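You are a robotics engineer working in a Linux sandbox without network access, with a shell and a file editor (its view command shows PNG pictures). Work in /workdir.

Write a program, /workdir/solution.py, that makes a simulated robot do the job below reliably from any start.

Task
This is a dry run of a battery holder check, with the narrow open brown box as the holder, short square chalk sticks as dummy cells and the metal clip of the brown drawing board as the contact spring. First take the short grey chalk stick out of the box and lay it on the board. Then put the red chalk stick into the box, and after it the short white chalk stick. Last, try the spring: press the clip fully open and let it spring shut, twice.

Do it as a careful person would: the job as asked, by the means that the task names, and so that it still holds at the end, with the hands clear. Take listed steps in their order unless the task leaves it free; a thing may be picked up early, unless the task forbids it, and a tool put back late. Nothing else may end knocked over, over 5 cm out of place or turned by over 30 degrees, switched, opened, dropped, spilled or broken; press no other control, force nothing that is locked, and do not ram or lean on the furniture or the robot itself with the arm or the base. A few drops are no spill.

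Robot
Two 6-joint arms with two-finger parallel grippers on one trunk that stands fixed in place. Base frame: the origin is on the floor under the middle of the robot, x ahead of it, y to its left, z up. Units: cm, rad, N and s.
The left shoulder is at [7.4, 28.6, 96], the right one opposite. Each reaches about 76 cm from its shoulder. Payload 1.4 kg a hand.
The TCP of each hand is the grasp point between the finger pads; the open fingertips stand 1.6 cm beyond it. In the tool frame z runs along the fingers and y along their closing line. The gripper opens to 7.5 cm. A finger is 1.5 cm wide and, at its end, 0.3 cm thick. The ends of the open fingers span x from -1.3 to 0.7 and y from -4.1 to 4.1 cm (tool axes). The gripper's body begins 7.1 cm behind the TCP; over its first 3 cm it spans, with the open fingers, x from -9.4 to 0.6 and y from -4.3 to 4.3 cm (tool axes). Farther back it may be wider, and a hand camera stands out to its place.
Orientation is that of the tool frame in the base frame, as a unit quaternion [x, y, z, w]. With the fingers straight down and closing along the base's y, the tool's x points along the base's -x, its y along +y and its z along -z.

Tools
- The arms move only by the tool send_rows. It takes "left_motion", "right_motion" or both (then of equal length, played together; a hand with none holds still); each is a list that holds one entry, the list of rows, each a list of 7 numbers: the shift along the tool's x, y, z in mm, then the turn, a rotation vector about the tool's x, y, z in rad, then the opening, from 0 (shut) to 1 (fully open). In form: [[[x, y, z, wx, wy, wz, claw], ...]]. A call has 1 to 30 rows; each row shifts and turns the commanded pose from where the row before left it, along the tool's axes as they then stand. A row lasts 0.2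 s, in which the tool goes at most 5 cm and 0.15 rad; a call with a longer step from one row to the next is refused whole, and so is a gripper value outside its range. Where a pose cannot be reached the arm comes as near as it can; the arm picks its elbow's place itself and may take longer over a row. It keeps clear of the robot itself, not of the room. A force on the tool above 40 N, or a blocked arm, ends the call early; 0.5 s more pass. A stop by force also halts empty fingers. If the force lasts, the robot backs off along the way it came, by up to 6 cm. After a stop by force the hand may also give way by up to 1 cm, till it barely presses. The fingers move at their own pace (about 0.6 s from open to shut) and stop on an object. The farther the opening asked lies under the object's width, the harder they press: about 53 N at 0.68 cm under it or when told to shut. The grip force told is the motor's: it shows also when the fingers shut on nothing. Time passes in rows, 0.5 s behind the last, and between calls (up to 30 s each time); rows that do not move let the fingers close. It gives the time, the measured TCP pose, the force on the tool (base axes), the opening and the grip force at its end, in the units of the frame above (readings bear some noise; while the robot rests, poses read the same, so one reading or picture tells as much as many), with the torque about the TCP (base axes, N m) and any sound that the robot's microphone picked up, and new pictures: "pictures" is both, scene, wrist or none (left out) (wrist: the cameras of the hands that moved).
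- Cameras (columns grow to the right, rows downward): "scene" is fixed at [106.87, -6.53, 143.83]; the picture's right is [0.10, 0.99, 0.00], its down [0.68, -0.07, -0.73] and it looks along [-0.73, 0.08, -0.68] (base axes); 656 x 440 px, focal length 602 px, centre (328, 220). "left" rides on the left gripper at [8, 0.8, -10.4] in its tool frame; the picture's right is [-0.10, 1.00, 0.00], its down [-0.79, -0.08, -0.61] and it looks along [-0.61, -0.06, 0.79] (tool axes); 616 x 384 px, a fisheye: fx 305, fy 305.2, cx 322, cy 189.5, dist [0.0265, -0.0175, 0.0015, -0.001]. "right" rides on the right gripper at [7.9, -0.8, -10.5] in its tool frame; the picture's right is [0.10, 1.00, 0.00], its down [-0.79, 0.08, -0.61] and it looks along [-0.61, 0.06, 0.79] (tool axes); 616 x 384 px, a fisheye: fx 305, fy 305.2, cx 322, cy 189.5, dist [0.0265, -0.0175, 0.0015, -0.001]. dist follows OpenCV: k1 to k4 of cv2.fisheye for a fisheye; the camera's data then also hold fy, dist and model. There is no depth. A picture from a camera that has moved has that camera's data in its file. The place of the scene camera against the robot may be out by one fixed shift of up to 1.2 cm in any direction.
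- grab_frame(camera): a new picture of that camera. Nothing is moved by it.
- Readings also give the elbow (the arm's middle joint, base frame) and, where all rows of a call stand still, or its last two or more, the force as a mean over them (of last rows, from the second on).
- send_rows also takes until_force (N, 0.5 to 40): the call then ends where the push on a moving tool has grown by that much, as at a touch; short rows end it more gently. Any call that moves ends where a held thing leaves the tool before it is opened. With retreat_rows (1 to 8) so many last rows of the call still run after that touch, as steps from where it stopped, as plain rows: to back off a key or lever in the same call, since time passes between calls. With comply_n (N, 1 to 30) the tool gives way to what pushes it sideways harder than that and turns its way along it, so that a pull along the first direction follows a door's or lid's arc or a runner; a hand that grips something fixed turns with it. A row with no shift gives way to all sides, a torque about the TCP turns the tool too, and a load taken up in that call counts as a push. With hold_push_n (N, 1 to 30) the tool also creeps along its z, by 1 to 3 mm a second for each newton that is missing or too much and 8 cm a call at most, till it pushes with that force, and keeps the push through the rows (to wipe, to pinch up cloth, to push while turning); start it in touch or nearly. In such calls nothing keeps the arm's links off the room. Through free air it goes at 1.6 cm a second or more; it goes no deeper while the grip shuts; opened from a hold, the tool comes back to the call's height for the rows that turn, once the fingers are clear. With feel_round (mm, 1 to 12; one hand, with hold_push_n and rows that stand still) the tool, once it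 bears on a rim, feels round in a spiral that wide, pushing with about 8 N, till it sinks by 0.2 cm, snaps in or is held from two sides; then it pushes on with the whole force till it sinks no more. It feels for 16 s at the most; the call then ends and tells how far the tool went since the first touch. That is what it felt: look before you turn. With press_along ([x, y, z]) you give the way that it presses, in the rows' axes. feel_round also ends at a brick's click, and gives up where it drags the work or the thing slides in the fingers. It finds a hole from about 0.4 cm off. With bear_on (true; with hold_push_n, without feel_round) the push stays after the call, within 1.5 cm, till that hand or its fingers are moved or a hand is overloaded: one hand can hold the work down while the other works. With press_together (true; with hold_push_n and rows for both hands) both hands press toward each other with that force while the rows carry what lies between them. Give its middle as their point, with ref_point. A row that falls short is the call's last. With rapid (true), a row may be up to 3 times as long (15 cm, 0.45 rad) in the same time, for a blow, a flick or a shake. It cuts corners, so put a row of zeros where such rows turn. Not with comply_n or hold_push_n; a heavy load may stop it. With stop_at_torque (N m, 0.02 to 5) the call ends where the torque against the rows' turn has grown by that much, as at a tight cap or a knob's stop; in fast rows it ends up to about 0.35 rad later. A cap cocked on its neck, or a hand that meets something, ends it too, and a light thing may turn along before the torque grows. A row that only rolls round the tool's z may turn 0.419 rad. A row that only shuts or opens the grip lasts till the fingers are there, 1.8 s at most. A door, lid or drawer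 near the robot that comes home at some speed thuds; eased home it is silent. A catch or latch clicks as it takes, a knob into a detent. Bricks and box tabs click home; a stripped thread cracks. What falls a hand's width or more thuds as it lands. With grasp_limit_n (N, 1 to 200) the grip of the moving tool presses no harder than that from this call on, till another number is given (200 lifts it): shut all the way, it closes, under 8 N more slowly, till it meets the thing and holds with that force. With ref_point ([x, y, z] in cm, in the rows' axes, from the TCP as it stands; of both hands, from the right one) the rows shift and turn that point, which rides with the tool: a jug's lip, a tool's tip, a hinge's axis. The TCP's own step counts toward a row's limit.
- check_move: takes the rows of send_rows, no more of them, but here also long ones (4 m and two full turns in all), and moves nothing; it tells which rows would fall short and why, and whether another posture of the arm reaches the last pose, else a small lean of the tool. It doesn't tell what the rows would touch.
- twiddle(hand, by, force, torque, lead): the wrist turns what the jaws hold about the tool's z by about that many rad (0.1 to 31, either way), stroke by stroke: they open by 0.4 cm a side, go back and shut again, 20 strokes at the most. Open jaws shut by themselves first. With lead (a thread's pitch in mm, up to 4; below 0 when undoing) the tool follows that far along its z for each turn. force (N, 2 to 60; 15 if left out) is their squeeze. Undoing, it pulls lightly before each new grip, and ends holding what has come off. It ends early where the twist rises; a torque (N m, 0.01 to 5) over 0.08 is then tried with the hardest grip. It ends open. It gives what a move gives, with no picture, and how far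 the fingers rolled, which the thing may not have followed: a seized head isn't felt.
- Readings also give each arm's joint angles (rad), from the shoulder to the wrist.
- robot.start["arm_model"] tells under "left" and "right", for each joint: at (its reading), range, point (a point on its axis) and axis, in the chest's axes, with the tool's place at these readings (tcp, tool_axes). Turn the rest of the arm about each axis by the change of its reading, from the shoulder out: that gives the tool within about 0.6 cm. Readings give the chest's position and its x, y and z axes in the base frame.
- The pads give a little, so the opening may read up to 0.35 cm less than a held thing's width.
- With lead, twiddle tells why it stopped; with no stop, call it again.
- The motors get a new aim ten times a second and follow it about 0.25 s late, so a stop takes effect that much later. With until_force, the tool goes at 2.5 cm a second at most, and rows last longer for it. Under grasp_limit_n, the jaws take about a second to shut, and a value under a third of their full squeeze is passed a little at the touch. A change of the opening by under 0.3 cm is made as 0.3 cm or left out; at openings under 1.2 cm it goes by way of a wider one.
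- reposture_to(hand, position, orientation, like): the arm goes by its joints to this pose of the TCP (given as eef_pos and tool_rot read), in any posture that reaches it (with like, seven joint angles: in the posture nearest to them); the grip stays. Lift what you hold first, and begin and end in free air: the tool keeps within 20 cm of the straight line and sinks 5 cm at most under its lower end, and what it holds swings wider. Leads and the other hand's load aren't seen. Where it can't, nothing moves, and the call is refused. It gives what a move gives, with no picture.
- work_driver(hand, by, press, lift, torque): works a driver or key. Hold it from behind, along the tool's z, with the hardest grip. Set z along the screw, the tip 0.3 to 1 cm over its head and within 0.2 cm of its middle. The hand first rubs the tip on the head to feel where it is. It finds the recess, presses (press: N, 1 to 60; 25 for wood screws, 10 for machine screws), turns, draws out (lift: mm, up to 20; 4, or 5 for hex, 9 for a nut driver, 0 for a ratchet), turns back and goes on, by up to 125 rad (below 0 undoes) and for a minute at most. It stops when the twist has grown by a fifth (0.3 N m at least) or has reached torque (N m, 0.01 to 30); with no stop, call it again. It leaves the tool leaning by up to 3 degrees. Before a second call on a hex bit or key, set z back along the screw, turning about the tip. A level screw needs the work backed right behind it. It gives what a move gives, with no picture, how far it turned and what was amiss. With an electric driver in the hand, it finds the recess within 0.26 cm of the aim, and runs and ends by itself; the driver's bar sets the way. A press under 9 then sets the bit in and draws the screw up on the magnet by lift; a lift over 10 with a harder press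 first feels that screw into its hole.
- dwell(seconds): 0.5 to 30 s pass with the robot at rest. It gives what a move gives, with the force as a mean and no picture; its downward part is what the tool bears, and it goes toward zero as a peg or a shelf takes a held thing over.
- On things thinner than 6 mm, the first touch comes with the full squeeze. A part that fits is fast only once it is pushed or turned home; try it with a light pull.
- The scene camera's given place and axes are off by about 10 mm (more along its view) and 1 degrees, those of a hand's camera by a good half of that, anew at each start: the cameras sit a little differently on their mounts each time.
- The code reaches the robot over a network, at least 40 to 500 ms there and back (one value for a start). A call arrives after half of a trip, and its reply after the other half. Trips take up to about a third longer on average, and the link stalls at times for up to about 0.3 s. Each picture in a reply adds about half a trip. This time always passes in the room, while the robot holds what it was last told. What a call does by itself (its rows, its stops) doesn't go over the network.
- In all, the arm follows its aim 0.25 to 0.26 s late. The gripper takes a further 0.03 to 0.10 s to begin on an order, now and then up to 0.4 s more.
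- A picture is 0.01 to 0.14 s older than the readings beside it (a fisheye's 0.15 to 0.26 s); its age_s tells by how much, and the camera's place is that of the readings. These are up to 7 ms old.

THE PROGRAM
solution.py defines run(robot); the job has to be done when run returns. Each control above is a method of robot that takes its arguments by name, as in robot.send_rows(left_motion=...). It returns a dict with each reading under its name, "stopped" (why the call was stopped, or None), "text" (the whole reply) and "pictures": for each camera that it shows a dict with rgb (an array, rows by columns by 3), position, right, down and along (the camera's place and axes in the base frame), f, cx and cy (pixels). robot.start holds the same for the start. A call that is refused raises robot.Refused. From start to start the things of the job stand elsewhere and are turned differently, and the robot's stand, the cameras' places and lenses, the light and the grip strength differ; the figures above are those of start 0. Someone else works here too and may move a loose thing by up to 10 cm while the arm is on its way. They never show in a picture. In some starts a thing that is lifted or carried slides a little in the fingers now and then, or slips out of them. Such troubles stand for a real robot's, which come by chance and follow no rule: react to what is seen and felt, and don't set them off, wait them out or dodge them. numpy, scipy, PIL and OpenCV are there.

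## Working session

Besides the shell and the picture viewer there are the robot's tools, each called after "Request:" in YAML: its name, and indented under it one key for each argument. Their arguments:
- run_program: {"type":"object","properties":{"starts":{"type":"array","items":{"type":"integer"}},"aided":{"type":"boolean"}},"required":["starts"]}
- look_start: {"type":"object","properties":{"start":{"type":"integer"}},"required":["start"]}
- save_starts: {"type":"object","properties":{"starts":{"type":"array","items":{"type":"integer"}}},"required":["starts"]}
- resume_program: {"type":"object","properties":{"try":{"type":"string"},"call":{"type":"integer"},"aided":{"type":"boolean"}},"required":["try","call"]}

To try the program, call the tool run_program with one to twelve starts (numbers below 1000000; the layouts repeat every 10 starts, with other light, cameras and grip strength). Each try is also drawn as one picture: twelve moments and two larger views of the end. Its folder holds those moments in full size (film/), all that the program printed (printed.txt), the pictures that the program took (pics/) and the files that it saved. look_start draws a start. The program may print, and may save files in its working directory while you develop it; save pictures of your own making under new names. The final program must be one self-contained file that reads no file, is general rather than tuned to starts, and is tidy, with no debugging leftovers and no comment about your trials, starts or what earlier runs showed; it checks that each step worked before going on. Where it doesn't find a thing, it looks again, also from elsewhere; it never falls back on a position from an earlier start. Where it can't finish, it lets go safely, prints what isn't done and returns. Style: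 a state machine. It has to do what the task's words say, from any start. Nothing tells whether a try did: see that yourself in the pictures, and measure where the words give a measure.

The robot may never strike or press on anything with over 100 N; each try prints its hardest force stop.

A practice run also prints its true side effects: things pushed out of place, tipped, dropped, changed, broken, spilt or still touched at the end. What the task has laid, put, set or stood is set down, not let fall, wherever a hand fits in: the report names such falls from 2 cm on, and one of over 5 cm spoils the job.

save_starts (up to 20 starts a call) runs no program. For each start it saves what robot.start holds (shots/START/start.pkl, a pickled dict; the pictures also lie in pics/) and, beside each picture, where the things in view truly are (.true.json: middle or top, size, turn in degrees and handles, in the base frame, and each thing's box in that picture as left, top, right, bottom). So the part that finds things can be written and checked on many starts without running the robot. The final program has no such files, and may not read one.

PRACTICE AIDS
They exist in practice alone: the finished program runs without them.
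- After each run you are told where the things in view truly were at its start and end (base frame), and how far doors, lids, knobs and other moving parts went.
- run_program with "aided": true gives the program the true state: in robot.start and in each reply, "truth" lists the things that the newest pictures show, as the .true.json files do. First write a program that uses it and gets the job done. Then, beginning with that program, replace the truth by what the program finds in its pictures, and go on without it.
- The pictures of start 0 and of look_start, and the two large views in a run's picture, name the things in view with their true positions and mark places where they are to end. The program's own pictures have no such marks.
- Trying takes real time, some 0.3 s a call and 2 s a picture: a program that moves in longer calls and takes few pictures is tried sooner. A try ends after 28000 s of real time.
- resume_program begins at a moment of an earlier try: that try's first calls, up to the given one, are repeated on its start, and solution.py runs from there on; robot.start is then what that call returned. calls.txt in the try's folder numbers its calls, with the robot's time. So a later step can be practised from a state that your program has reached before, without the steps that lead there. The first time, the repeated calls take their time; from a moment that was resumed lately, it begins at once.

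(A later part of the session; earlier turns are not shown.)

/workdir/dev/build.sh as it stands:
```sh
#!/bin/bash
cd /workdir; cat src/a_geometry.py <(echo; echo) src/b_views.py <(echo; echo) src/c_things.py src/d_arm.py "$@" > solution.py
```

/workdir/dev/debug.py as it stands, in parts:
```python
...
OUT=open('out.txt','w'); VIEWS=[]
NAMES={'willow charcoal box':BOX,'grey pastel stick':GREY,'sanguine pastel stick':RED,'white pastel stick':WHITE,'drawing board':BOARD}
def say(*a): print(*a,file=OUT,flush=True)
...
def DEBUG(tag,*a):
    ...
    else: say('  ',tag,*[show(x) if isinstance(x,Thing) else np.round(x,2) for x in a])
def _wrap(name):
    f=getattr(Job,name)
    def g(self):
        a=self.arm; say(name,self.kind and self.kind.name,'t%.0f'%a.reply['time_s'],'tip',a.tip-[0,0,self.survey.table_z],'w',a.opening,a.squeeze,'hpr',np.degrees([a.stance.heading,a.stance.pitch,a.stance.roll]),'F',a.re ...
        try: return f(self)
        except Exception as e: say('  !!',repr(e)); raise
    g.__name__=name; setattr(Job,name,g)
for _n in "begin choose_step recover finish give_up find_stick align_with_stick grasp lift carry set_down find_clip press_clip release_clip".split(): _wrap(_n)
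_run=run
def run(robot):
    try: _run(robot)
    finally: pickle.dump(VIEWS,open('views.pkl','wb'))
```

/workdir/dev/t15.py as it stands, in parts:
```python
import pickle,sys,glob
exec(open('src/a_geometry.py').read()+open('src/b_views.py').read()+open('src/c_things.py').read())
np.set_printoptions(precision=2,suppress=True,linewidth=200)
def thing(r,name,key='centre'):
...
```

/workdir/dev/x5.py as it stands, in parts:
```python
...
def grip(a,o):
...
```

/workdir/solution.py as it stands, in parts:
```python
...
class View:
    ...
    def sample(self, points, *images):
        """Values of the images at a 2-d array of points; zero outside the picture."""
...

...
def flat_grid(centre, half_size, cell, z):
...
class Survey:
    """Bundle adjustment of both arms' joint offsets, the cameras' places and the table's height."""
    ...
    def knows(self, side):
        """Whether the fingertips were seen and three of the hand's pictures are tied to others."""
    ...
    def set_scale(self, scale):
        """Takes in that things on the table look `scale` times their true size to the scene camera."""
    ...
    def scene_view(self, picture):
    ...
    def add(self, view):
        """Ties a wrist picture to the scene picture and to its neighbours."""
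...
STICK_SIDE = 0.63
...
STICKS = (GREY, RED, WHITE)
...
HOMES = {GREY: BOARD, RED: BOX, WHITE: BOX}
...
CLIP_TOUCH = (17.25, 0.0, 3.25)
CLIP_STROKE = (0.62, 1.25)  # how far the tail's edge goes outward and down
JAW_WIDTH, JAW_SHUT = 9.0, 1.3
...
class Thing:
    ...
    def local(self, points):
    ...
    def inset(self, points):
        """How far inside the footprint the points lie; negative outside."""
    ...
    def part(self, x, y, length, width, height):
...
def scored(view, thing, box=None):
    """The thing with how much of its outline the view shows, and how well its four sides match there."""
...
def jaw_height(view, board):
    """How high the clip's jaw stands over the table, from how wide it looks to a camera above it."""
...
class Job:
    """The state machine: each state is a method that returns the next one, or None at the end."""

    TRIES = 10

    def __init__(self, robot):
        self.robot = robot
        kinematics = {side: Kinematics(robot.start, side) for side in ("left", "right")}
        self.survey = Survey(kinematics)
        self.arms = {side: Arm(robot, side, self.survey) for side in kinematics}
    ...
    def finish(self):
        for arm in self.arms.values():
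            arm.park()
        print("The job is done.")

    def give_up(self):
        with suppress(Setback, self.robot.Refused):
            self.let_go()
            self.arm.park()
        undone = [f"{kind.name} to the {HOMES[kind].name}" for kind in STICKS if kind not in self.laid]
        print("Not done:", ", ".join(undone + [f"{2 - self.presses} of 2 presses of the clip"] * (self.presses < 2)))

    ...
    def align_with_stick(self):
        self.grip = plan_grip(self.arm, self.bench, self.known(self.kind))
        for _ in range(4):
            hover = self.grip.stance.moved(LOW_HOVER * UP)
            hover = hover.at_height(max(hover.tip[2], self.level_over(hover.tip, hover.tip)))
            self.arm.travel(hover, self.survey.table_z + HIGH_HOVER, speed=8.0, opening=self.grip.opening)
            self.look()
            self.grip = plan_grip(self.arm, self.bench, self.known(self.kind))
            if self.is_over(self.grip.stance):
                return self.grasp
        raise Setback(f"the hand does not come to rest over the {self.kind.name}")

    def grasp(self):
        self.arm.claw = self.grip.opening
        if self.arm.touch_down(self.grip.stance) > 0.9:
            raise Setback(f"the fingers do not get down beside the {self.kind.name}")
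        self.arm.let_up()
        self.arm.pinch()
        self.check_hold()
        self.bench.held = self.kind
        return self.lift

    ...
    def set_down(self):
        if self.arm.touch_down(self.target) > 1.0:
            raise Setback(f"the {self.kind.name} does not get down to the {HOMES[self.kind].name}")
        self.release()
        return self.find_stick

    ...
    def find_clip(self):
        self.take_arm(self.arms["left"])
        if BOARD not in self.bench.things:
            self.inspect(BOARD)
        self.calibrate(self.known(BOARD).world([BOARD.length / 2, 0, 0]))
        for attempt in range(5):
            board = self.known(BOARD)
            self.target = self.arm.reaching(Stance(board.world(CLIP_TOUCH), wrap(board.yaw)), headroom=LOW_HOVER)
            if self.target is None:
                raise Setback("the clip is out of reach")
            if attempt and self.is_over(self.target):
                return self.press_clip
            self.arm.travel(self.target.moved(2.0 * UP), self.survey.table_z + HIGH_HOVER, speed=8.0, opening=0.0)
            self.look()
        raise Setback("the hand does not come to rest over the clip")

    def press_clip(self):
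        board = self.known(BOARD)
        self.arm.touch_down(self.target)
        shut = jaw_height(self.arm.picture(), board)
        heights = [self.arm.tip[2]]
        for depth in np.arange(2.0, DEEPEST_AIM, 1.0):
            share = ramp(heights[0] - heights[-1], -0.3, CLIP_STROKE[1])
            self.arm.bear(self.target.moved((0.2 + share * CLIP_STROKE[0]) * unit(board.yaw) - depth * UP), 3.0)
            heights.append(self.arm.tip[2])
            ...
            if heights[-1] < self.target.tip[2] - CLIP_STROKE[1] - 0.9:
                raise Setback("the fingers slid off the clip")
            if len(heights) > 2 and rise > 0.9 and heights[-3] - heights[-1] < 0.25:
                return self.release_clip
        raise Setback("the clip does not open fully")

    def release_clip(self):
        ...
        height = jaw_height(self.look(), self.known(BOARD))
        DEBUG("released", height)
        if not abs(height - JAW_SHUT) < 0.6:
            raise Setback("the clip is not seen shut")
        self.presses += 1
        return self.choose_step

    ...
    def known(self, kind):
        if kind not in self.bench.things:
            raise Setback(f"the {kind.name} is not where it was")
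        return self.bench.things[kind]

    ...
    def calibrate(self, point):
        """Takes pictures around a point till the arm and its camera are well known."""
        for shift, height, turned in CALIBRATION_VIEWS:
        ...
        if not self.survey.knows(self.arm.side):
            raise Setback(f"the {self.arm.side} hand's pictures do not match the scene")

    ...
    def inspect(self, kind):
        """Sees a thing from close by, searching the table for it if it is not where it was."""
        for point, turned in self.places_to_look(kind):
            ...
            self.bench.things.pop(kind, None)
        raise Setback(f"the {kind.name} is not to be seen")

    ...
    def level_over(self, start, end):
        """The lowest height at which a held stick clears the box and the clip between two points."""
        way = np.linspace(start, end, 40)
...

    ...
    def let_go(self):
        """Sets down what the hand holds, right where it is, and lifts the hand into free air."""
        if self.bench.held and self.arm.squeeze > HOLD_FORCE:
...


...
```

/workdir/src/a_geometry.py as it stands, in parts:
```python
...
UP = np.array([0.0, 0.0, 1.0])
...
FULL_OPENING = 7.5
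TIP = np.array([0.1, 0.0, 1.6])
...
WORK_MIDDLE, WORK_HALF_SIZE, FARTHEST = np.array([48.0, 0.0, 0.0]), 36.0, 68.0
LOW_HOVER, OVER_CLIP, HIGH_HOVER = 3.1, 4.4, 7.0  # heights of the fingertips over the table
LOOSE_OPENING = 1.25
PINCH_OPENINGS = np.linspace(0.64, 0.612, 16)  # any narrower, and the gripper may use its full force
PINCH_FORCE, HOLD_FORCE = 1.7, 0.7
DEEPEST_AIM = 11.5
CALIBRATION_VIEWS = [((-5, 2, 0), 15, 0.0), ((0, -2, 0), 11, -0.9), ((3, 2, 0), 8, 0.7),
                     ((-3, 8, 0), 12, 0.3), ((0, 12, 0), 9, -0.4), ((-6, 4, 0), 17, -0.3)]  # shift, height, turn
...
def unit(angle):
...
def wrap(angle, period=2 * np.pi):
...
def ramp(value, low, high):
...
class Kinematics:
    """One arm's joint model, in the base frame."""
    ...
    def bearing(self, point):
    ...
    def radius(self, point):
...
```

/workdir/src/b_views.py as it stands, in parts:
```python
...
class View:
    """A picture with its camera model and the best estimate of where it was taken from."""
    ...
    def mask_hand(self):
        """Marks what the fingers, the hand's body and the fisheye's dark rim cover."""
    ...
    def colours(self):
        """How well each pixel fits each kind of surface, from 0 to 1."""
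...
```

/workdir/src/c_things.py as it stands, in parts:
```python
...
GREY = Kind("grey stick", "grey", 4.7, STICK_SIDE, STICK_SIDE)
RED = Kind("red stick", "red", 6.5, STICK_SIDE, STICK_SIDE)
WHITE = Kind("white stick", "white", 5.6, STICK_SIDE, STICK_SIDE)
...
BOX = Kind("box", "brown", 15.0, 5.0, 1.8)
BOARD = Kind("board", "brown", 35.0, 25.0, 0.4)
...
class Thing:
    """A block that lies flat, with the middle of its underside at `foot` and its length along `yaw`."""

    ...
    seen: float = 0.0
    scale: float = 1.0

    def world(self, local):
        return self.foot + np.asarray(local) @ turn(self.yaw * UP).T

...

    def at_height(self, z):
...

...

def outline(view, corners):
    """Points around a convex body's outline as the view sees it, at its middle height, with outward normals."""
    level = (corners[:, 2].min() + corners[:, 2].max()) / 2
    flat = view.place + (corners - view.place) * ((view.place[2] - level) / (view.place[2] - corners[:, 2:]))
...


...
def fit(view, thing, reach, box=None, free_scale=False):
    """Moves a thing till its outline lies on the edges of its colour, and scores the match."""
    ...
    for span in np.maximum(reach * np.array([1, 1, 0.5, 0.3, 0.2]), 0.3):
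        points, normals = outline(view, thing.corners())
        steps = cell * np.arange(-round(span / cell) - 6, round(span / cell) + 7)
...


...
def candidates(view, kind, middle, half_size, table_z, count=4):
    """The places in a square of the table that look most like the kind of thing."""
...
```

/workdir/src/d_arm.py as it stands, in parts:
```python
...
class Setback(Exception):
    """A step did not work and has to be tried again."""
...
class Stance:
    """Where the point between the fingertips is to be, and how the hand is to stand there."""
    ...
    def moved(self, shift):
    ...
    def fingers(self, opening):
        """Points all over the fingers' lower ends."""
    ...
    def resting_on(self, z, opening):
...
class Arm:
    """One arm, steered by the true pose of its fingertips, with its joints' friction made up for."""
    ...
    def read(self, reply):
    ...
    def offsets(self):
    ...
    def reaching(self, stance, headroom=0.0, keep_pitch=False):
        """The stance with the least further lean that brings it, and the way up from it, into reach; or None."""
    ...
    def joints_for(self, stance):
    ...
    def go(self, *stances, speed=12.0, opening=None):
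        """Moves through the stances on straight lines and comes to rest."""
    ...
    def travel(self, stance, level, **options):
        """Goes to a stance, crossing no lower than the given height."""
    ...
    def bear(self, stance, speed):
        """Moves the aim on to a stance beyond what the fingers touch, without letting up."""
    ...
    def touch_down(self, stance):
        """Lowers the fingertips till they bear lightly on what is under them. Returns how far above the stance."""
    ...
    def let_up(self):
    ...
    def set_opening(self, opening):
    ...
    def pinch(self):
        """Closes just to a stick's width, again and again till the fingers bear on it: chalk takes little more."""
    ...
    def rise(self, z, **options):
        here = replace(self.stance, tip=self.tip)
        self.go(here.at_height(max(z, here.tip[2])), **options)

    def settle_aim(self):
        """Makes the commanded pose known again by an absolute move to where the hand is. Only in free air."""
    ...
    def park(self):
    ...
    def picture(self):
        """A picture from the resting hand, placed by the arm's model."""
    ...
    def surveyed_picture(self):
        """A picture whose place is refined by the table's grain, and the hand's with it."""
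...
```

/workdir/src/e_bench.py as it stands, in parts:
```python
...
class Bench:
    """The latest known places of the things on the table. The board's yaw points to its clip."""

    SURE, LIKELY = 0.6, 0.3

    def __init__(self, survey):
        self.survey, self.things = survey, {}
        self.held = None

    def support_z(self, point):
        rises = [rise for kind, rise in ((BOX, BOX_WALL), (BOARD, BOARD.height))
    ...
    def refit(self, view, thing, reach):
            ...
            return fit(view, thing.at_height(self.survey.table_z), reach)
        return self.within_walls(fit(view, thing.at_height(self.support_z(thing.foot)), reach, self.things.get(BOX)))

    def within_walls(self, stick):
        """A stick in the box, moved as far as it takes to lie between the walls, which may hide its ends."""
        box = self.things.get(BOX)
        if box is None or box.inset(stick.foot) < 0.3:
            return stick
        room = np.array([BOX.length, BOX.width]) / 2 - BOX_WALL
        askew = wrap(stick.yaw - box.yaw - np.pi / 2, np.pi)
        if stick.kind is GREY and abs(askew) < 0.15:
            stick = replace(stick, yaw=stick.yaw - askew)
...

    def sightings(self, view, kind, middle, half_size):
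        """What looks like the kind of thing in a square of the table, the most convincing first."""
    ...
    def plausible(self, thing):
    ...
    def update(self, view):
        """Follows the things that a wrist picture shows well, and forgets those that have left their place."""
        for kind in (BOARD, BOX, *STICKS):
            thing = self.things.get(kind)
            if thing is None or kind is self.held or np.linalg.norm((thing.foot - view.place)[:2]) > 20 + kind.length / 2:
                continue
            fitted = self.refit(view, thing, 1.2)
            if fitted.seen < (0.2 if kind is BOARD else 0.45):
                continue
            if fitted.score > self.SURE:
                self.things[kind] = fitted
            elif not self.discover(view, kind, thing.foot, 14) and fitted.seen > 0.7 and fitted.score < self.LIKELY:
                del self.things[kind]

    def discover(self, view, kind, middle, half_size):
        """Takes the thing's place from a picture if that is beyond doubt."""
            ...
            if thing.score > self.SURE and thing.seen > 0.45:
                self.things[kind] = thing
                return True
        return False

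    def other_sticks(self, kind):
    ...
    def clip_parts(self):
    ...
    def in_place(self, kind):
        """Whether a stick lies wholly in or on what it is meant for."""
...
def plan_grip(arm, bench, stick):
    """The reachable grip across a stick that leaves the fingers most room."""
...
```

View /workdir/tmp/a.png

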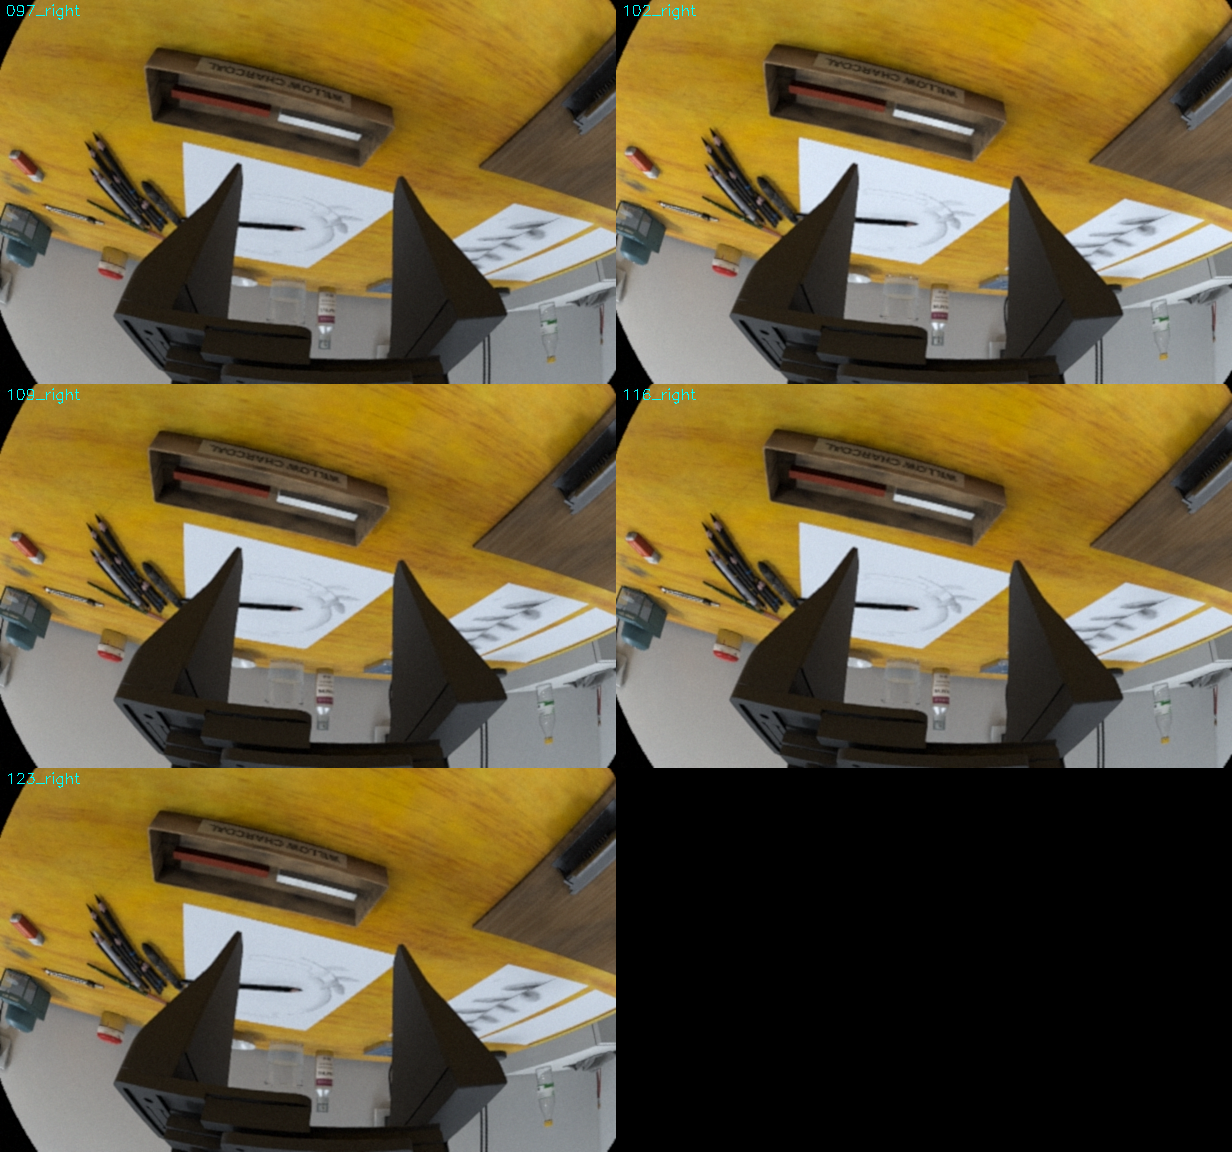

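```bash
cd /workdir && cat > dev/replay.py <<'EOF'
import pickle,sys,glob,numpy as np,cv2
src=''.join(open(f'/workdir/src/{n}.py').read()+'\n\n' for n in ('a_geometry','b_views','c_things','d_arm','e_bench'))
exec(src)
np.set_printoptions(precision=2,suppress=True,linewidth=220)
KINDS={k.name:k for k in (GREY,RED,WHITE,BOX,BOARD)}
def show(t): return '%s %.2f %.2f y%.0f s%.2f v%.2f'%(t.kind.name[:4],t.foot[0],t.foot[1],np.degrees(t.yaw),t.score,t.seen)
class FS:
    pass
START=pickle.load(open('/workdir/shots/0/start.pkl','rb'))
KIN={s:Kinematics(START,s) for s in ('left','right')}
def load(run):
    return pickle.load(open(glob.glob(f'/workdir/runs/{run}*/views.pkl')[0],'rb'))
def mk(d):
    v=View(d['pic'],d['side'],d['q'],d['opening']); v.place,v.axes,v.tcp,v.tool=d['place'],d['axes'],d['tcp'],d['tool']; v.mask_hand()
    S=FS(); S.table_z=d['table_z']; S.kinematics=KIN
    b=Bench(S); b.things={KINDS[n]:Thing(KINDS[n],f,y,s) for n,(f,y,s) in d['things'].items()}
    return v,b
EOF
cat > tmp/t.py <<'EOF'
exec(open('dev/replay.py').read())
D=load('029')
for i in (17,18,19,21):
    v,b=mk(D[i])
    for g in candidates(v,WHITE,np.array([64,-15.4,0]),16,b.survey.table_z):
        t=b.refit(v,g,0.6); print(i,show(g),'->',show(t),b.plausible(t))
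v,b=mk(D[18])
ims=[cv2.cvtColor(np.uint8(255*v.colours[c]),cv2.COLOR_GRAY2BGR) for c in ('white','metal','brown')]+[v.rgb[...,::-1]]
ims=[cv2.resize(i[20:180,130:410],None,fx=2.3,fy=2.3,interpolation=cv2.INTER_NEAREST) for i in ims]
cv2.imwrite('tmp/a.png',np.vstack([np.hstack(ims[:2]),np.hstack(ims[2:])]))
print(v.rgb[100:135:2,320])
EOF
python tmp/t.py
```

```text
17 whit 64.40 -15.40 y90 s0.00 v0.00 -> whit 64.28 -15.47 y99 s0.55 v1.00 True
17 whit 70.20 -22.40 y90 s0.00 v0.00 -> whit 70.50 -22.20 y87 s0.30 v0.87 True
17 whit 72.40 -24.80 y0 s0.00 v0.00 -> whit 72.86 -24.78 y-2 s0.30 v1.00 True
17 whit 70.40 -17.20 y90 s0.00 v0.00 -> whit 70.75 -16.95 y87 s0.21 v0.91 True
18 whit 64.40 -15.40 y90 s0.00 v0.00 -> whit 64.26 -15.46 y98 s0.57 v1.00 True
18 whit 70.20 -22.40 y90 s0.00 v0.00 -> whit 70.49 -22.19 y87 s0.30 v0.91 True
18 whit 72.40 -24.80 y0 s0.00 v0.00 -> whit 72.84 -24.78 y-3 s0.30 v1.00 True
18 whit 76.80 -25.00 y0 s0.00 v0.00 -> whit 76.47 -24.99 y-2 s0.14 v1.00 False
19 whit 64.40 -15.40 y90 s0.00 v0.00 -> whit 64.23 -15.47 y98 s0.56 v1.00 True
19 whit 70.20 -22.40 y90 s0.00 v0.00 -> whit 70.48 -22.17 y87 s0.30 v0.87 True
19 whit 72.40 -24.60 y0 s0.00 v0.00 -> whit 72.83 -24.76 y-3 s0.30 v1.00 True
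19 whit 70.40 -17.20 y90 s0.00 v0.00 -> whit 70.75 -16.59 y87 s0.16 v0.94 True
21 whit 64.40 -15.40 y90 s0.00 v0.00 -> whit 64.20 -15.47 y96 s0.64 v1.00 True
21 whit 70.20 -22.40 y90 s0.00 v0.00 -> whit 70.47 -22.21 y87 s0.30 v0.94 True
21 whit 72.40 -24.80 y0 s0.00 v0.00 -> whit 72.83 -24.76 y-2 s0.30 v1.00 True
21 whit 77.20 -25.00 y0 s0.00 v0.00 -> whit 76.39 -24.94 y-3 s0.15 v1.00 False
[[121  99  74]
 [132 113  87]
 [132 111  86]
 [124 107  80]
 [118 101  78]
 [ 95  82  66]
 [ 78  71  60]
 [ 55  51  44]
 [ 51  46  42]
 [ 71  69  69]
 [199 207 211]
 [217 228 234]
 [221 229 236]
 [165 166 163]
 [100  87  73]
 [ 94  82  66]
 [ 85  75  61]
 [ 72  63  51]]
```

View /workdir/tmp/a.png

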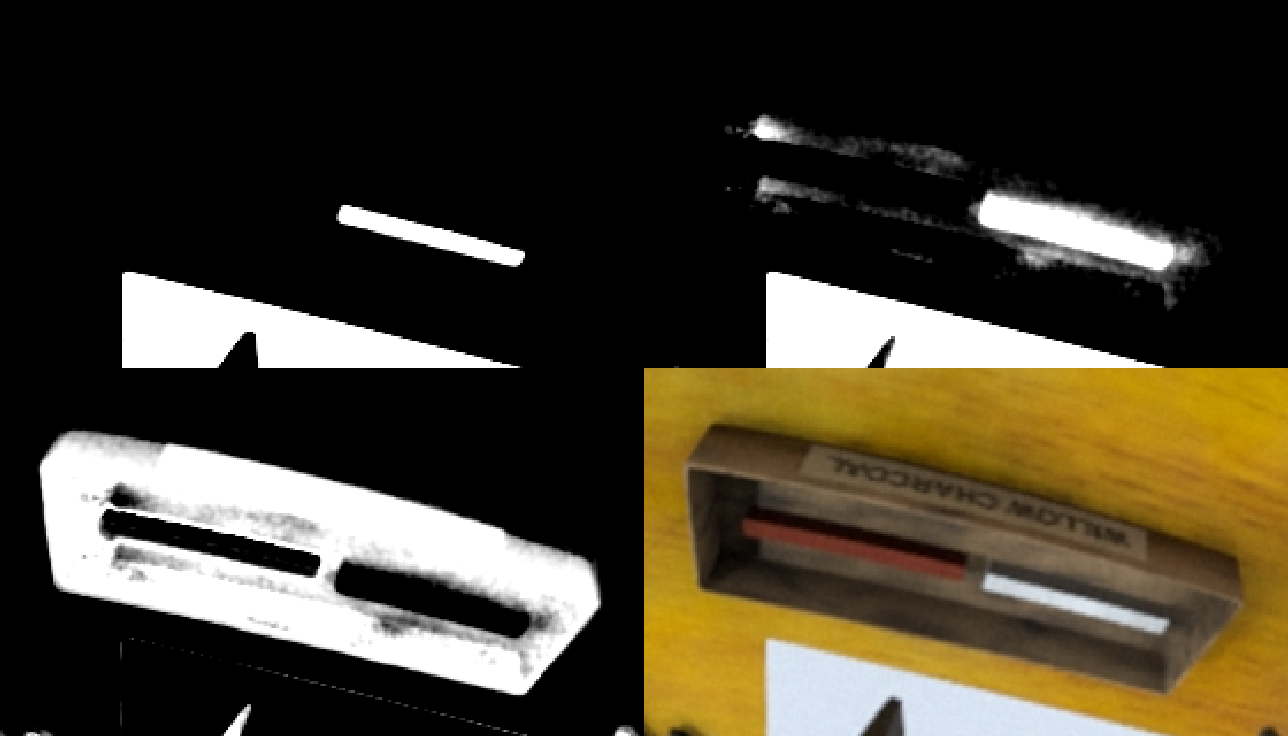

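```bash
cd /workdir && python - <<'EOF'
import re
p='src/c_things.py'; s=open(p).read()
s=s.replace("""    scale: float = 1.0

    def world""","""    scale: float = 1.0
    shaded: bool = False  # whether only its top shows its colour

    def world""")
s=s.replace("""def outline(view, corners):
    \"\"\"Points around a convex body's outline as the view sees it, at its middle height, with outward normals.\"\"\"
""","""def outline(view, thing):
    \"\"\"Points around a thing's coloured outline as the view sees it, all at one height, with outward normals.\"\"\"
    corners = thing.corners()[1::2] if thing.shaded else thing.corners()
""")
s=s.replace("outline(view, thing.corners())","outline(view, thing)")
open(p,'w').write(s)
p='src/e_bench.py'; s=open(p).read()
s=s.replace("""        return self.within_walls(fit(view, thing.at_height(self.support_z(thing.foot)), reach, self.things.get(BOX)))
""","""        thing = thing.at_height(self.support_z(thing.foot))
        fits = [fit(view, replace(thing, shaded=shaded), reach, self.things.get(BOX)) for shaded in (False, True)]
        return self.within_walls(max(fits, key=lambda stick: stick.score - 0.08 * stick.shaded))
""")
s=s.replace("SURE, LIKELY = 0.6, 0.3","SURE, LIKELY = 0.6, 0.35")
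open(p,'w').write(s)
EOF
cat > tmp/t.py <<'EOF'
exec(open('dev/replay.py').read())
D=load('029')
NM={'grey pastel stick':GREY,'sanguine pastel stick':RED,'white pastel stick':WHITE}
for i,d in enumerate(D):
    v,b=mk(d); out=[]
    for t in d['truth']:
        k=NM.get(t['name'])
        if k and d['held']!=k.name and np.linalg.norm(np.array(t['centre'][:2])-v.place[:2])<23:
            g=Thing(k,np.r_[t['centre'][:2],0]+[0.3,-0.3,0],np.radians(t['yaw']))
            g=g.at_height(b.support_z(g.foot))
            f=[fit(v,replace(g,shaded=s),1.2,b.things.get(BOX)) for s in (0,1)]
            out.append(k.name[:3]+' '+' / '.join('%.2f,%.2f y%.0f s%.2f'%(*(x.foot[:2]-t['centre'][:2]),np.degrees(wrap(x.yaw-g.yaw)),x.score) for x in f))
    print(i,' | '.join(out))
EOF
python tmp/t.py
python - <<'EOF'
import json,glob,numpy as np
seen={}
for k in range(10):
    T=json.load(open(glob.glob(f'/workdir/shots/{k}/pics/*scene*.true.json')[0]))
    T=T if isinstance(T,list) else T.get('things',T)
    out=[]
    for t in T:
        c=t.get('centre') or t.get('top')
        if c and not any(n in t['name'] for n in ('grey pastel','sanguine pastel','white pastel','willow charcoal box','drawing board')):
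            d=min(np.hypot(c[0]-7.4,c[1]-y) for y in (-28.6,28.6))
            if d<72: out.append('%s %s %s'%(t['name'][:14],np.round(c).astype(int).tolist(),np.round(t.get('size',[0])).astype(int).tolist()))
    print(k,' | '.join(out)[:420])
EOF
```

```text
0 red 0.10,0.05 y-1 s0.86 / 0.04,-0.12 y-0 s0.97 | whi 0.23,0.03 y0 s0.96 / 0.10,-0.07 y-0 s1.00
1 gre 0.67,-0.09 y5 s0.84 / 0.61,-0.29 y-11 s0.50 | red 0.25,-0.23 y0 s0.73 / 0.35,-0.49 y1 s0.92 | whi 0.37,-0.15 y0 s0.98 / 0.36,-0.33 y0 s1.00
2 gre 0.37,0.11 y-0 s0.92 / 0.37,0.11 y-0 s0.92 | red 0.30,-0.30 y0 s0.00 / 0.30,-0.30 y0 s0.00 | whi 0.18,0.17 y-0 s1.00 / 0.17,0.18 y0 s1.00
3 gre 0.90,-0.13 y3 s0.85 / 0.37,-0.23 y0 s0.88 | red 0.30,-0.30 y0 s0.00 / 0.30,-0.30 y0 s0.00 | whi 0.22,-0.07 y-2 s1.00 / 0.23,-0.15 y1 s1.00
4 gre 0.44,-0.12 y1 s0.90 / 0.39,-0.15 y-0 s0.91 | red 0.30,-0.30 y0 s0.00 / 0.30,-0.30 y0 s0.00 | whi 0.30,-0.30 y0 s0.00 / 0.30,-0.30 y0 s0.00
5 red 0.30,-0.30 y0 s0.00 / 0.30,-0.30 y0 s0.00 | whi 0.30,-0.30 y0 s0.00 / 0.30,-0.30 y0 s0.00
6 red 0.30,-0.30 y0 s0.00 / 0.30,-0.30 y0 s0.00
7 gre 0.31,0.19 y1 s1.00 / 0.15,0.02 y0 s0.74 | red 0.30,-0.30 y0 s0.00 / 0.30,-0.30 y0 s0.00
8 red 0.17,-0.02 y0 s0.85 / 0.05,-0.12 y-0 s1.00 | whi 0.30,-0.30 y0 s0.00 / 0.30,-0.30 y0 s0.00
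9 gre 0.30,-0.30 y0 s0.00 / 0.30,-0.30 y0 s0.00 | red 0.19,-0.04 y-0 s0.91 / 0.12,0.02 y0 s0.92 | whi 0.59,0.22 y16 s0.82 / 0.10,-0.21 y-6 s1.00
10 gre 0.30,-0.30 y0 s0.00 / 0.30,-0.30 y0 s0.00 | whi 0.30,-0.30 y0 s0.00 / 0.30,-0.30 y0 s0.00
11 whi 0.07,-0.18 y-1 s0.95 / 0.19,-0.05 y-0 s1.00
12 red 0.16,-0.14 y0 s0.89 / -0.14,-0.16 y-0 s0.98 | whi 0.16,-0.04 y-1 s1.00 / 0.16,0.05 y-7 s1.00
13 red 0.15,-0.27 y2 s0.69 / -0.17,-0.28 y-0 s1.00 | whi 0.32,-0.06 y0 s0.98 / 0.15,-0.11 y-0 s1.00
14 red 0.12,-0.25 y4 s0.84 / 0.16,-0.21 y11 s0.89 | whi 0.29,-0.10 y0 s0.98 / 0.15,-0.11 y-0 s1.00
15 red 0.34,-0.13 y-8 s0.86 / 0.30,-0.30 y0 s0.00
16 gre 0.30,-0.30 y0 s0.00 / 0.30,-0.30 y0 s0.00 | red 0.30,-0.27 y-0 s0.00 / 0.30,-0.30 y0 s0.00
17 red 0.20,-0.19 y-1 s0.89 / -0.13,-0.18 y-1 s1.00 | whi 0.57,-0.17 y8 s0.58 / 0.25,-0.19 y0 s1.00
18 red 0.17,-0.16 y-1 s0.86 / -0.13,-0.17 y-0 s0.99 | whi 0.53,-0.17 y6 s0.61 / 0.24,-0.20 y0 s1.00
19 red 0.16,-0.19 y-1 s0.87 / -0.14,-0.19 y-0 s0.99 | whi 0.52,-0.17 y7 s0.60 / 0.23,-0.19 y0 s1.00
20 red 0.15,-0.11 y-1 s0.87 / -0.16,-0.14 y-0 s0.97 | whi 0.49,-0.14 y7 s0.60 / 0.21,-0.16 y0 s1.00
21 red 0.14,-0.15 y-1 s0.87 / -0.15,-0.17 y-0 s1.00 | whi 0.51,-0.17 y6 s0.65 / 0.21,-0.19 y0 s1.00
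22 gre 0.29,-0.15 y0 s0.99 / 0.16,-0.15 y1 s1.00
23 gre 0.30,-0.30 y0 s0.00 / 0.30,-0.30 y0 s0.00
24 gre 0.33,-0.16 y1 s1.00 / 0.22,-0.29 y0 s1.00
25 gre 0.30,-0.30 y0 s0.00 / 0.30,-0.30 y0 s0.00
26 gre 0.30,-0.30 y0 s0.00 / 0.30,-0.30 y0 s0.00
27 gre 0.30,-0.30 y0 s0.00 / 0.30,-0.30 y0 s0.00
28 gre 0.30,-0.30 y0 s0.00 / 0.30,-0.30 y0 s0.00
0 willow box [63, -19, 76] [14, 4]
1 willow box [58, -14, 76] [14, 4]
2 willow box [58, -9, 76] [14, 4] | sandpaper bloc [67, -47, 76] [18, 4, 1] | sponge [66, -71, 78] [0]
3 willow box [63, -14, 76] [14, 4] | sandpaper bloc [72, -52, 76] [18, 4, 1]
4 willow box [53, -14, 76] [14, 4] | finished leaf  [72, 24, 76] [0] | sandpaper bloc [62, -52, 76] [18, 4, 1]
5 willow box [58, -14, 76] [14, 4]
6 willow box [53, -14, 76] [14, 4] | finished leaf  [72, 24, 76] [0] | sandpaper bloc [62, -52, 76] [18, 4, 1]
7 willow box [58, -14, 76] [14, 4]
8 willow box [58, -9, 76] [14, 4] | soft charcoal  [72, -22, 76] [12, 1, 1]
9 willow box [58, -14, 76] [14, 4]
```

```bash
cd /workdir && python - <<'EOF'
p='src/e_bench.py'; s=open(p).read()
s=s.replace("""        fits = [fit(view, replace(thing, shaded=shaded), reach, self.things.get(BOX)) for shaded in (False, True)]
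        return self.within_walls(max(fits, key=lambda stick: stick.score - 0.08 * stick.shaded))
""","""        box = self.things.get(BOX)
        fits = [fit(view, replace(thing, shaded=shaded), reach, box) for shaded in (False, True)]
        stick = max(fits, key=lambda fitted: fitted.score - 0.2 * fitted.shaded)
        inside = scored(view, self.within_walls(stick), box)
        return inside if inside.score > stick.score - 0.25 else stick
""")
s=s.replace("""        self.held = None

    def support_z""","""        self.held, self.confirmed = None, set()  # the stick in the hand; what the last picture showed beyond doubt

    def support_z""")
s=s.replace("""        for kind in (BOARD, BOX, *STICKS):
            thing = self.things.get(kind)
""","""        self.confirmed.clear()
        for kind in (BOARD, BOX, *STICKS):
            thing = self.things.get(kind)
""")
s=s.replace("""            if fitted.seen < (0.2 if kind is BOARD else 0.45):
                continue
            if fitted.score > self.SURE:
                self.things[kind] = fitted
""","""            if fitted.seen < (0.15 if kind is BOARD else 0.4):
                continue
            if fitted.score > self.SURE:
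                self.confirm(fitted)
""")
s=s.replace("""                self.things[kind] = thing
                return True
        return False
""","""                self.confirm(thing)
                return True
        return False

    def confirm(self, thing):
        self.things[thing.kind] = thing
        self.confirmed.add(thing.kind)

    def shows_home(self, view, kind, point):
        \"\"\"Whether the picture bears out that a stick's home is at the point. The board's edges may be out of sight.\"\"\"
        if HOMES[kind] is BOX:
            return BOX in self.confirmed
        brown, shown = view.sample(flat_grid(point, 4, 0.5, point[2]), view.colours["brown"], view.shown)
        DEBUG("brown", (brown * shown).sum() / shown.sum(), shown.mean())
        return (brown * shown).sum() > 0.6 * shown.sum()
""")
open(p,'w').write(s)

p='src/d_arm.py'; s=open(p).read()
s=s.replace("""        here = replace(self.stance, tip=self.tip)
        self.go(here.at_height(max(z, here.tip[2])), **options)
""","""        \"\"\"Goes straight up to a height, and makes up for it if the arm hangs short of it.\"\"\"
        here = replace(self.stance, tip=self.tip)
        self.go(here.at_height(max(z, here.tip[2])), **options)
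        if self.tip[2] < z - 0.4:
            self.send([self.aim + self.joints_for(self.stance) - self.q] * 2)
""")
open(p,'w').write(s)

p='src/a_geometry.py'; s=open(p).read()
s=s.replace("LOW_HOVER, OVER_CLIP, HIGH_HOVER = 3.1, 4.4, 7.0","LOW_HOVER, OVER_CLIP, HIGH_HOVER = 3.2, 4.4, 7.0")
s=s.replace("""LOOSE_OPENING = 1.25
""","""LOOKING_RADII = (25.0, 56.0)  # how near to its shoulder and how far from it a hand goes for a look
LOOSE_OPENING = 1.25
""")
open(p,'w').write(s)
EOF
cat > src/f_job.py <<'EOF'
# --------------------------------------------------------------------------------------- job

REVIEW, PRESS = "look over the sticks", "press the clip fully open and let it spring shut"


class Job:
    """The state machine: each state is a method that returns the next one, or None at the end."""

    TRIES = 10

    def __init__(self, robot):
        self.robot = robot
        kinematics = {side: Kinematics(robot.start, side) for side in ("left", "right")}
        self.survey = Survey(kinematics)
        self.arms = {side: Arm(robot, side, self.survey) for side in kinematics}
        self.bench = Bench(self.survey)
        self.arm = self.arms["right"]
        self.agenda = [GREY, RED, WHITE, REVIEW, PRESS, PRESS, REVIEW]
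        self.kind = self.grip = self.target = None
        self.setbacks = 0

    def run(self):
        state = self.begin
        while state:
            try:
                state = state()
            except (Setback, self.robot.Refused) as reason:
                print(f"Setback in {state.__name__}: {reason}")
                self.setbacks += 1
                state = self.recover if self.setbacks <= self.TRIES else self.give_up

    # States of the job as a whole.

    def begin(self):
        for arm in self.arms.values():
            arm.park()
            arm.settle_aim()
        self.survey.begin(View(self.robot.grab_frame(camera="scene")["pictures"]["scene"]))
        for kind in (BOARD, BOX):
            self.bench.discover(self.survey.scene, kind, WORK_MIDDLE, WORK_HALF_SIZE)
        box = self.bench.things.get(BOX)
        self.calibrate(box.foot + [-8, -5, 0] if box else WORK_MIDDLE + [0, -18, 0])
        for kind in (BOARD, BOX, *STICKS):
            self.bench.things.pop(kind, None)
            for view in self.survey.views:
                if self.bench.discover(view, kind, WORK_MIDDLE, WORK_HALF_SIZE):
                    break
        return self.choose_step

    def choose_step(self):
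        if not self.agenda:
            return self.finish
        if self.agenda[0] in STICKS:
            self.kind = self.agenda[0]
            return self.find_stick
        return self.review if self.agenda[0] == REVIEW else self.find_clip

    def tick_off(self):
        del self.agenda[0]
        self.setbacks = 0
        return self.choose_step

    def review(self):
        """Puts every stick that the scene camera does not plainly show in its place back on the agenda."""
        scene = self.overview()
        for kind in STICKS:
            near = self.bench.things.get(kind, self.bench.things.get(HOMES[kind]))
            if near:
                self.bench.discover(scene, kind, near.foot, 5)
        self.agenda[1:1] = [kind for kind in STICKS if not (kind in self.bench.confirmed and self.bench.in_place(kind))]
        DEBUG("review", *self.bench.things.values(), len(self.agenda))
        return self.tick_off

    def recover(self):
        """Takes the job up again where it stands: with the stick if it is still held, else with a free hand."""
        if self.bench.held and HOMES[self.kind] in self.bench.things and self.setbacks % 3:
            self.arm.rise(self.level_over(self.arm.tip, self.arm.tip), speed=4.0)
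            self.arm.settle_aim()
            with suppress(Setback):
                self.look_at_hold()
                return self.carry
        self.let_go()
        return self.choose_step if self.survey.knows("right") else self.begin

    def finish(self):
        for arm in self.arms.values():
            arm.park()
        print("The job is done.")

    def give_up(self):
        with suppress(Setback, self.robot.Refused):
            self.let_go()
            self.arm.park()
        for step in self.agenda:
            print("Not done:", f"take the {step.name} to the {HOMES[step].name}" if step in STICKS else step)

    # States that move a stick.

    def find_stick(self):
        self.take_arm(self.arms["right"])
        if HOMES[self.kind] not in self.bench.things:
            self.inspect(HOMES[self.kind])
        self.inspect(self.kind)
        return self.tick_off if self.bench.in_place(self.kind) else self.align_with_stick

    def align_with_stick(self):
        self.known(HOMES[self.kind])
        self.grip = plan_grip(self.arm, self.bench, self.known(self.kind))
        for _ in range(4):
            hover = self.grip.stance.moved(LOW_HOVER * UP)
            hover = hover.at_height(max(hover.tip[2], self.level_over(hover.tip, hover.tip)))
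            self.arm.travel(hover, self.survey.table_z + HIGH_HOVER, speed=8.0, opening=self.grip.opening)
            self.look()
            self.grip = plan_grip(self.arm, self.bench, self.seen(self.kind))
            if self.is_over(self.grip.stance):
                return self.grasp
        raise Setback(f"the hand does not come to rest over the {self.kind.name}")

    def grasp(self):
        self.arm.claw = self.grip.opening
        if self.arm.touch_down(self.grip.stance) > 0.9:
            raise Setback(f"the fingers do not get down beside the {self.kind.name}")
        self.arm.let_up()
        self.arm.pinch()
        if self.arm.squeeze < HOLD_FORCE:
            raise Setback(f"the fingers do not take hold of the {self.kind.name}")
        self.bench.held = self.kind
        return self.lift

    def lift(self):
        self.arm.rise(self.level_over(self.arm.tip, self.arm.tip), speed=4.0)
        self.look_at_hold()
        return self.carry

    def carry(self):
        home, view = HOMES[self.kind], None
        plan = plan_onto_board if home is BOARD else plan_into_box
        for _ in range(5):
            self.known(home)
            self.target = plan(self.arm, self.bench, self.kind, self.grip)
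            if view and self.is_over(self.target):
                if self.bench.shows_home(view, self.kind, self.target.tip):
                    return self.set_down
                del self.bench.things[home]
                raise Setback(f"the {home.name} is not seen under the hand")
            level = self.level_over(self.arm.tip, self.target.tip)
            self.arm.travel(self.target.at_height(self.level_over(self.target.tip, self.target.tip)), level, speed=8.0)
            view = self.look_at_hold()
        raise Setback(f"the hand does not come to rest over the {home.name}")

    def set_down(self):
        if self.arm.touch_down(self.target) > 1.0:
            raise Setback(f"the {self.kind.name} does not get down to the {HOMES[self.kind].name}")
        self.release()
        return self.check_laid

    def check_laid(self):
        self.inspect(self.kind)
        if not self.bench.in_place(self.kind):
            raise Setback(f"the {self.kind.name} does not lie where it should")
        return self.tick_off

    # States that try the clip.

    def find_clip(self):
        self.take_arm(self.arms["left"])
        if BOARD not in self.bench.things:
            self.inspect(BOARD)
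        self.calibrate(self.known(BOARD).world([BOARD.length / 2, 0, 0]))
        for attempt in range(5):
            board = self.seen(BOARD) if attempt else self.known(BOARD)
            self.target = self.arm.reaching(Stance(board.world(CLIP_TOUCH), wrap(board.yaw)), headroom=LOW_HOVER)
            if self.target is None:
                raise Setback("the clip is out of reach")
            if attempt and self.is_over(self.target):
                return self.press_clip
            self.arm.travel(self.target.moved(2.0 * UP), self.survey.table_z + HIGH_HOVER, speed=8.0, opening=0.0)
            self.look()
        raise Setback("the hand does not come to rest over the clip")

    def press_clip(self):
        board = self.known(BOARD)
        self.arm.touch_down(self.target)
        shut = jaw_height(self.arm.picture(), board)
        heights = [self.arm.tip[2]]
        for depth in np.arange(2.0, DEEPEST_AIM, 1.0):
            share = ramp(heights[0] - heights[-1], -0.3, CLIP_STROKE[1])
            self.arm.bear(self.target.moved((0.2 + share * CLIP_STROKE[0]) * unit(board.yaw) - depth * UP), 3.0)
            heights.append(self.arm.tip[2])
            rise = jaw_height(self.arm.picture(), board) - shut
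            DEBUG("press", depth, board.local(self.arm.tip), rise)
            if heights[-1] < self.target.tip[2] - CLIP_STROKE[1] - 0.9:
                raise Setback("the fingers slid off the clip")
            if len(heights) > 2 and rise > 0.9 and heights[-3] - heights[-1] < 0.25:
                return self.release_clip
        raise Setback("the clip does not open fully")

    def release_clip(self):
        self.arm.go(self.target.moved(2.5 * UP), speed=20.0)
        height = jaw_height(self.look(), self.known(BOARD))
        DEBUG("released", height)
        if not abs(height - JAW_SHUT) < 0.6:
            raise Setback("the clip is not seen shut")
        return self.tick_off

    # Looking.

    def look(self):
        view = self.arm.surveyed_picture()
        self.bench.update(view)
        DEBUG("look", view, self)
        return view

    def known(self, kind):
        if kind not in self.bench.things:
            raise Setback(f"the {kind.name} is not where it was")
        return self.bench.things[kind]

    def seen(self, kind):
        if kind not in self.bench.confirmed:
            self.bench.things.pop(kind, None)
        return self.known(kind)

    def overview(self):
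        """A scene picture with the arms out of the way, in which the board and the box are found anew."""
        self.arm.park()
        scene = self.survey.scene_view(self.robot.grab_frame(camera="scene")["pictures"]["scene"])
        self.bench.confirmed.clear()
        for kind in (BOARD, BOX):
            self.bench.discover(scene, kind, WORK_MIDDLE, WORK_HALF_SIZE)
        return scene

    def look_down_on(self, point, height, turned=0.0):
        kinematics = self.arm.kinematics
        heading = kinematics.bearing(point) + turned
        tip = np.r_[point[:2], self.survey.table_z + height] - 0.4 * height * unit(heading)
        tip += (np.clip(kinematics.radius(tip), *LOOKING_RADII) - kinematics.radius(tip)) * unit(kinematics.bearing(tip))
        self.arm.travel(Stance(tip, heading), self.survey.table_z + HIGH_HOVER, opening=FULL_OPENING)
        return self.look()

    def calibrate(self, point):
        """Takes pictures around a point till the arm and its camera are well known."""
        for shift, height, turned in CALIBRATION_VIEWS:
            if self.survey.knows(self.arm.side):
                return
            self.look_down_on(point + np.multiply(shift, [1, self.arm.outside, 1]), height, turned * self.arm.outside)
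            self.take_scale()
        if not self.survey.knows(self.arm.side):
            raise Setback(f"the {self.arm.side} hand's pictures do not match the scene")

    def take_scale(self):
        boards = self.bench.sightings(self.survey.scene, BOARD, WORK_MIDDLE, WORK_HALF_SIZE + BOARD.length / 2)
        if boards and boards[0].score > Bench.SURE:
            self.survey.set_scale(fit(self.survey.scene, boards[0], 1.0, free_scale=True).scale)

    def inspect(self, kind):
        """Sees a thing from close by, searching the table for it if it is not where it was."""
        for point, turned in self.places_to_look(kind):
            view = self.look_down_on(point, max(HIGH_HOVER, kind.length / 2), turned)
            if self.bench.discover(view, kind, point, 14):
                return
            self.bench.things.pop(kind, None)
        raise Setback(f"the {kind.name} is not to be seen")

    def places_to_look(self, kind):
        """Its last known place, then what the scene camera suggests, then all these and the table from the sides."""
        places = [self.bench.things[kind].foot] if kind in self.bench.things else []
        yield from ((place, 0.0) for place in places)
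        hints = [thing.foot for thing in self.bench.sightings(self.overview(), kind, WORK_MIDDLE, WORK_HALF_SIZE)]
        yield from ((place, 0.0) for place in hints)
        yield from itertools.product(places + hints[:1], (1.0, -1.0))
        yield from itertools.product([WORK_MIDDLE + [0, y, 0] for y in (-28, -14, 0, 14)], (0.7, -0.7))

    def look_at_hold(self):
        """Checks by feel or by sight that the stick is still held, and sees how far it has slid along the fingers."""
        view, heading = self.look(), self.arm.stance.heading
        tip = view.tcp + view.tool @ TIP
        expected = Thing(self.kind, tip + self.grip.ahead * unit(heading), heading)
        stick = fit(view, expected, 1.2)
        visible = stick.score > Bench.SURE and stick.seen > 0.2
        DEBUG("hold", stick, expected.local(stick.foot), self.grip.ahead, self.arm.squeeze)
        self.bench.things[self.kind] = expected
        if self.arm.squeeze < HOLD_FORCE and not (visible and np.linalg.norm(stick.foot - expected.foot) < 0.6):
            self.bench.held = None
            raise Setback(f"the {self.kind.name} has slipped out of the fingers")
        if visible:
            self.grip = replace(self.grip, ahead=(stick.foot - tip) @ unit(heading))
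        return view

    # Handling.

    def take_arm(self, arm):
        if arm is not self.arm:
            self.arm.park()
            self.arm = arm

    def is_over(self, stance):
        return (np.linalg.norm((stance.tip - self.arm.tip)[:2]) < 0.8
                and abs(stance.heading - self.arm.stance.heading) < 0.15)

    def level_over(self, start, end):
        """The lowest height at which a held stick clears the box and the clip between two points."""
        way = np.linspace(start, end, 40)
        near_clip = any(part.inset(way).max() > -3.5 for part in self.bench.clip_parts()[1:])
        return self.survey.table_z + (OVER_CLIP if near_clip else LOW_HOVER)

    def release(self):
        heading = self.arm.stance.heading
        self.bench.things[self.kind] = Thing(self.kind, self.arm.tip + self.grip.ahead * unit(heading), heading)
        self.bench.held = None
        self.arm.let_up()
        self.arm.set_opening(LOOSE_OPENING)
        self.arm.rise(self.survey.table_z + LOW_HOVER, speed=4.0)

    def let_go(self):
        """Sets down what the hand holds, right where it is, and lifts the hand into free air."""
        if self.bench.held:
            here = replace(self.arm.stance, tip=self.arm.tip)
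            self.arm.touch_down(here.resting_on(self.bench.support_z(here.tip), STICK_SIDE))
            self.release()
        elif self.arm.opening > 0.1:
            self.arm.set_opening(max(self.arm.opening, LOOSE_OPENING))
        self.arm.rise(self.survey.table_z + HIGH_HOVER, speed=6.0)
        if not self.arm.aim_known:
            self.arm.settle_aim()


def run(robot):
    Job(robot).run()
EOF
python - <<'EOF'
p='/workdir/dev/debug.py'; s=open(p).read()
s=s.replace("set_down find_clip","set_down check_laid review find_clip")
s=s.replace("_run=run\n","""SENDS=[]
_send=Arm.send
def send(self,aims,**o):
    try: _send(self,aims,**o)
    finally:
        r=self.reply; SENDS.append(dict(side=self.side,t=r['time_s'],aim=self.aim,q=self.q,F=r[self.side+'_force'],M=r[self.side+'_wrist_torque'],w=self.opening,sq=self.squeeze,tip=self.tip-[0,0,self.survey.table_z],off=self.offsets.copy(),stopped=r['stopped'],text=r['text'],state=STATE[0],truth=[t for t in r.get('truth',[]) if 'clip' in t['name'] or t['name'] in NAMES]))
Arm.send=send
_run=run
""")
s=s.replace("def _wrap(name):","STATE=['']\ndef _wrap(name):").replace("a=self.arm; say(name","STATE[0]=name; a=self.arm; say(name")
s=s.replace("pickle.dump(VIEWS,open('views.pkl','wb'))","pickle.dump(VIEWS,open('views.pkl','wb')); pickle.dump(SENDS,open('sends.pkl','wb'))")
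open(p,'w').write(s)
p='/workdir/dev/replay.py'; s=open(p).read()
s=s.replace("exec(src)\n","exec(src)\nDEBUG=lambda *a:None\n")
open(p,'w').write(s)
EOF
dev/build.sh src/e_bench.py src/f_job.py dev/debug.py && python -c "
import ast;ast.parse(open('solution.py').read())" && python -m pyflakes solution.py 2>/dev/null | head
```

```text
(no output)
```

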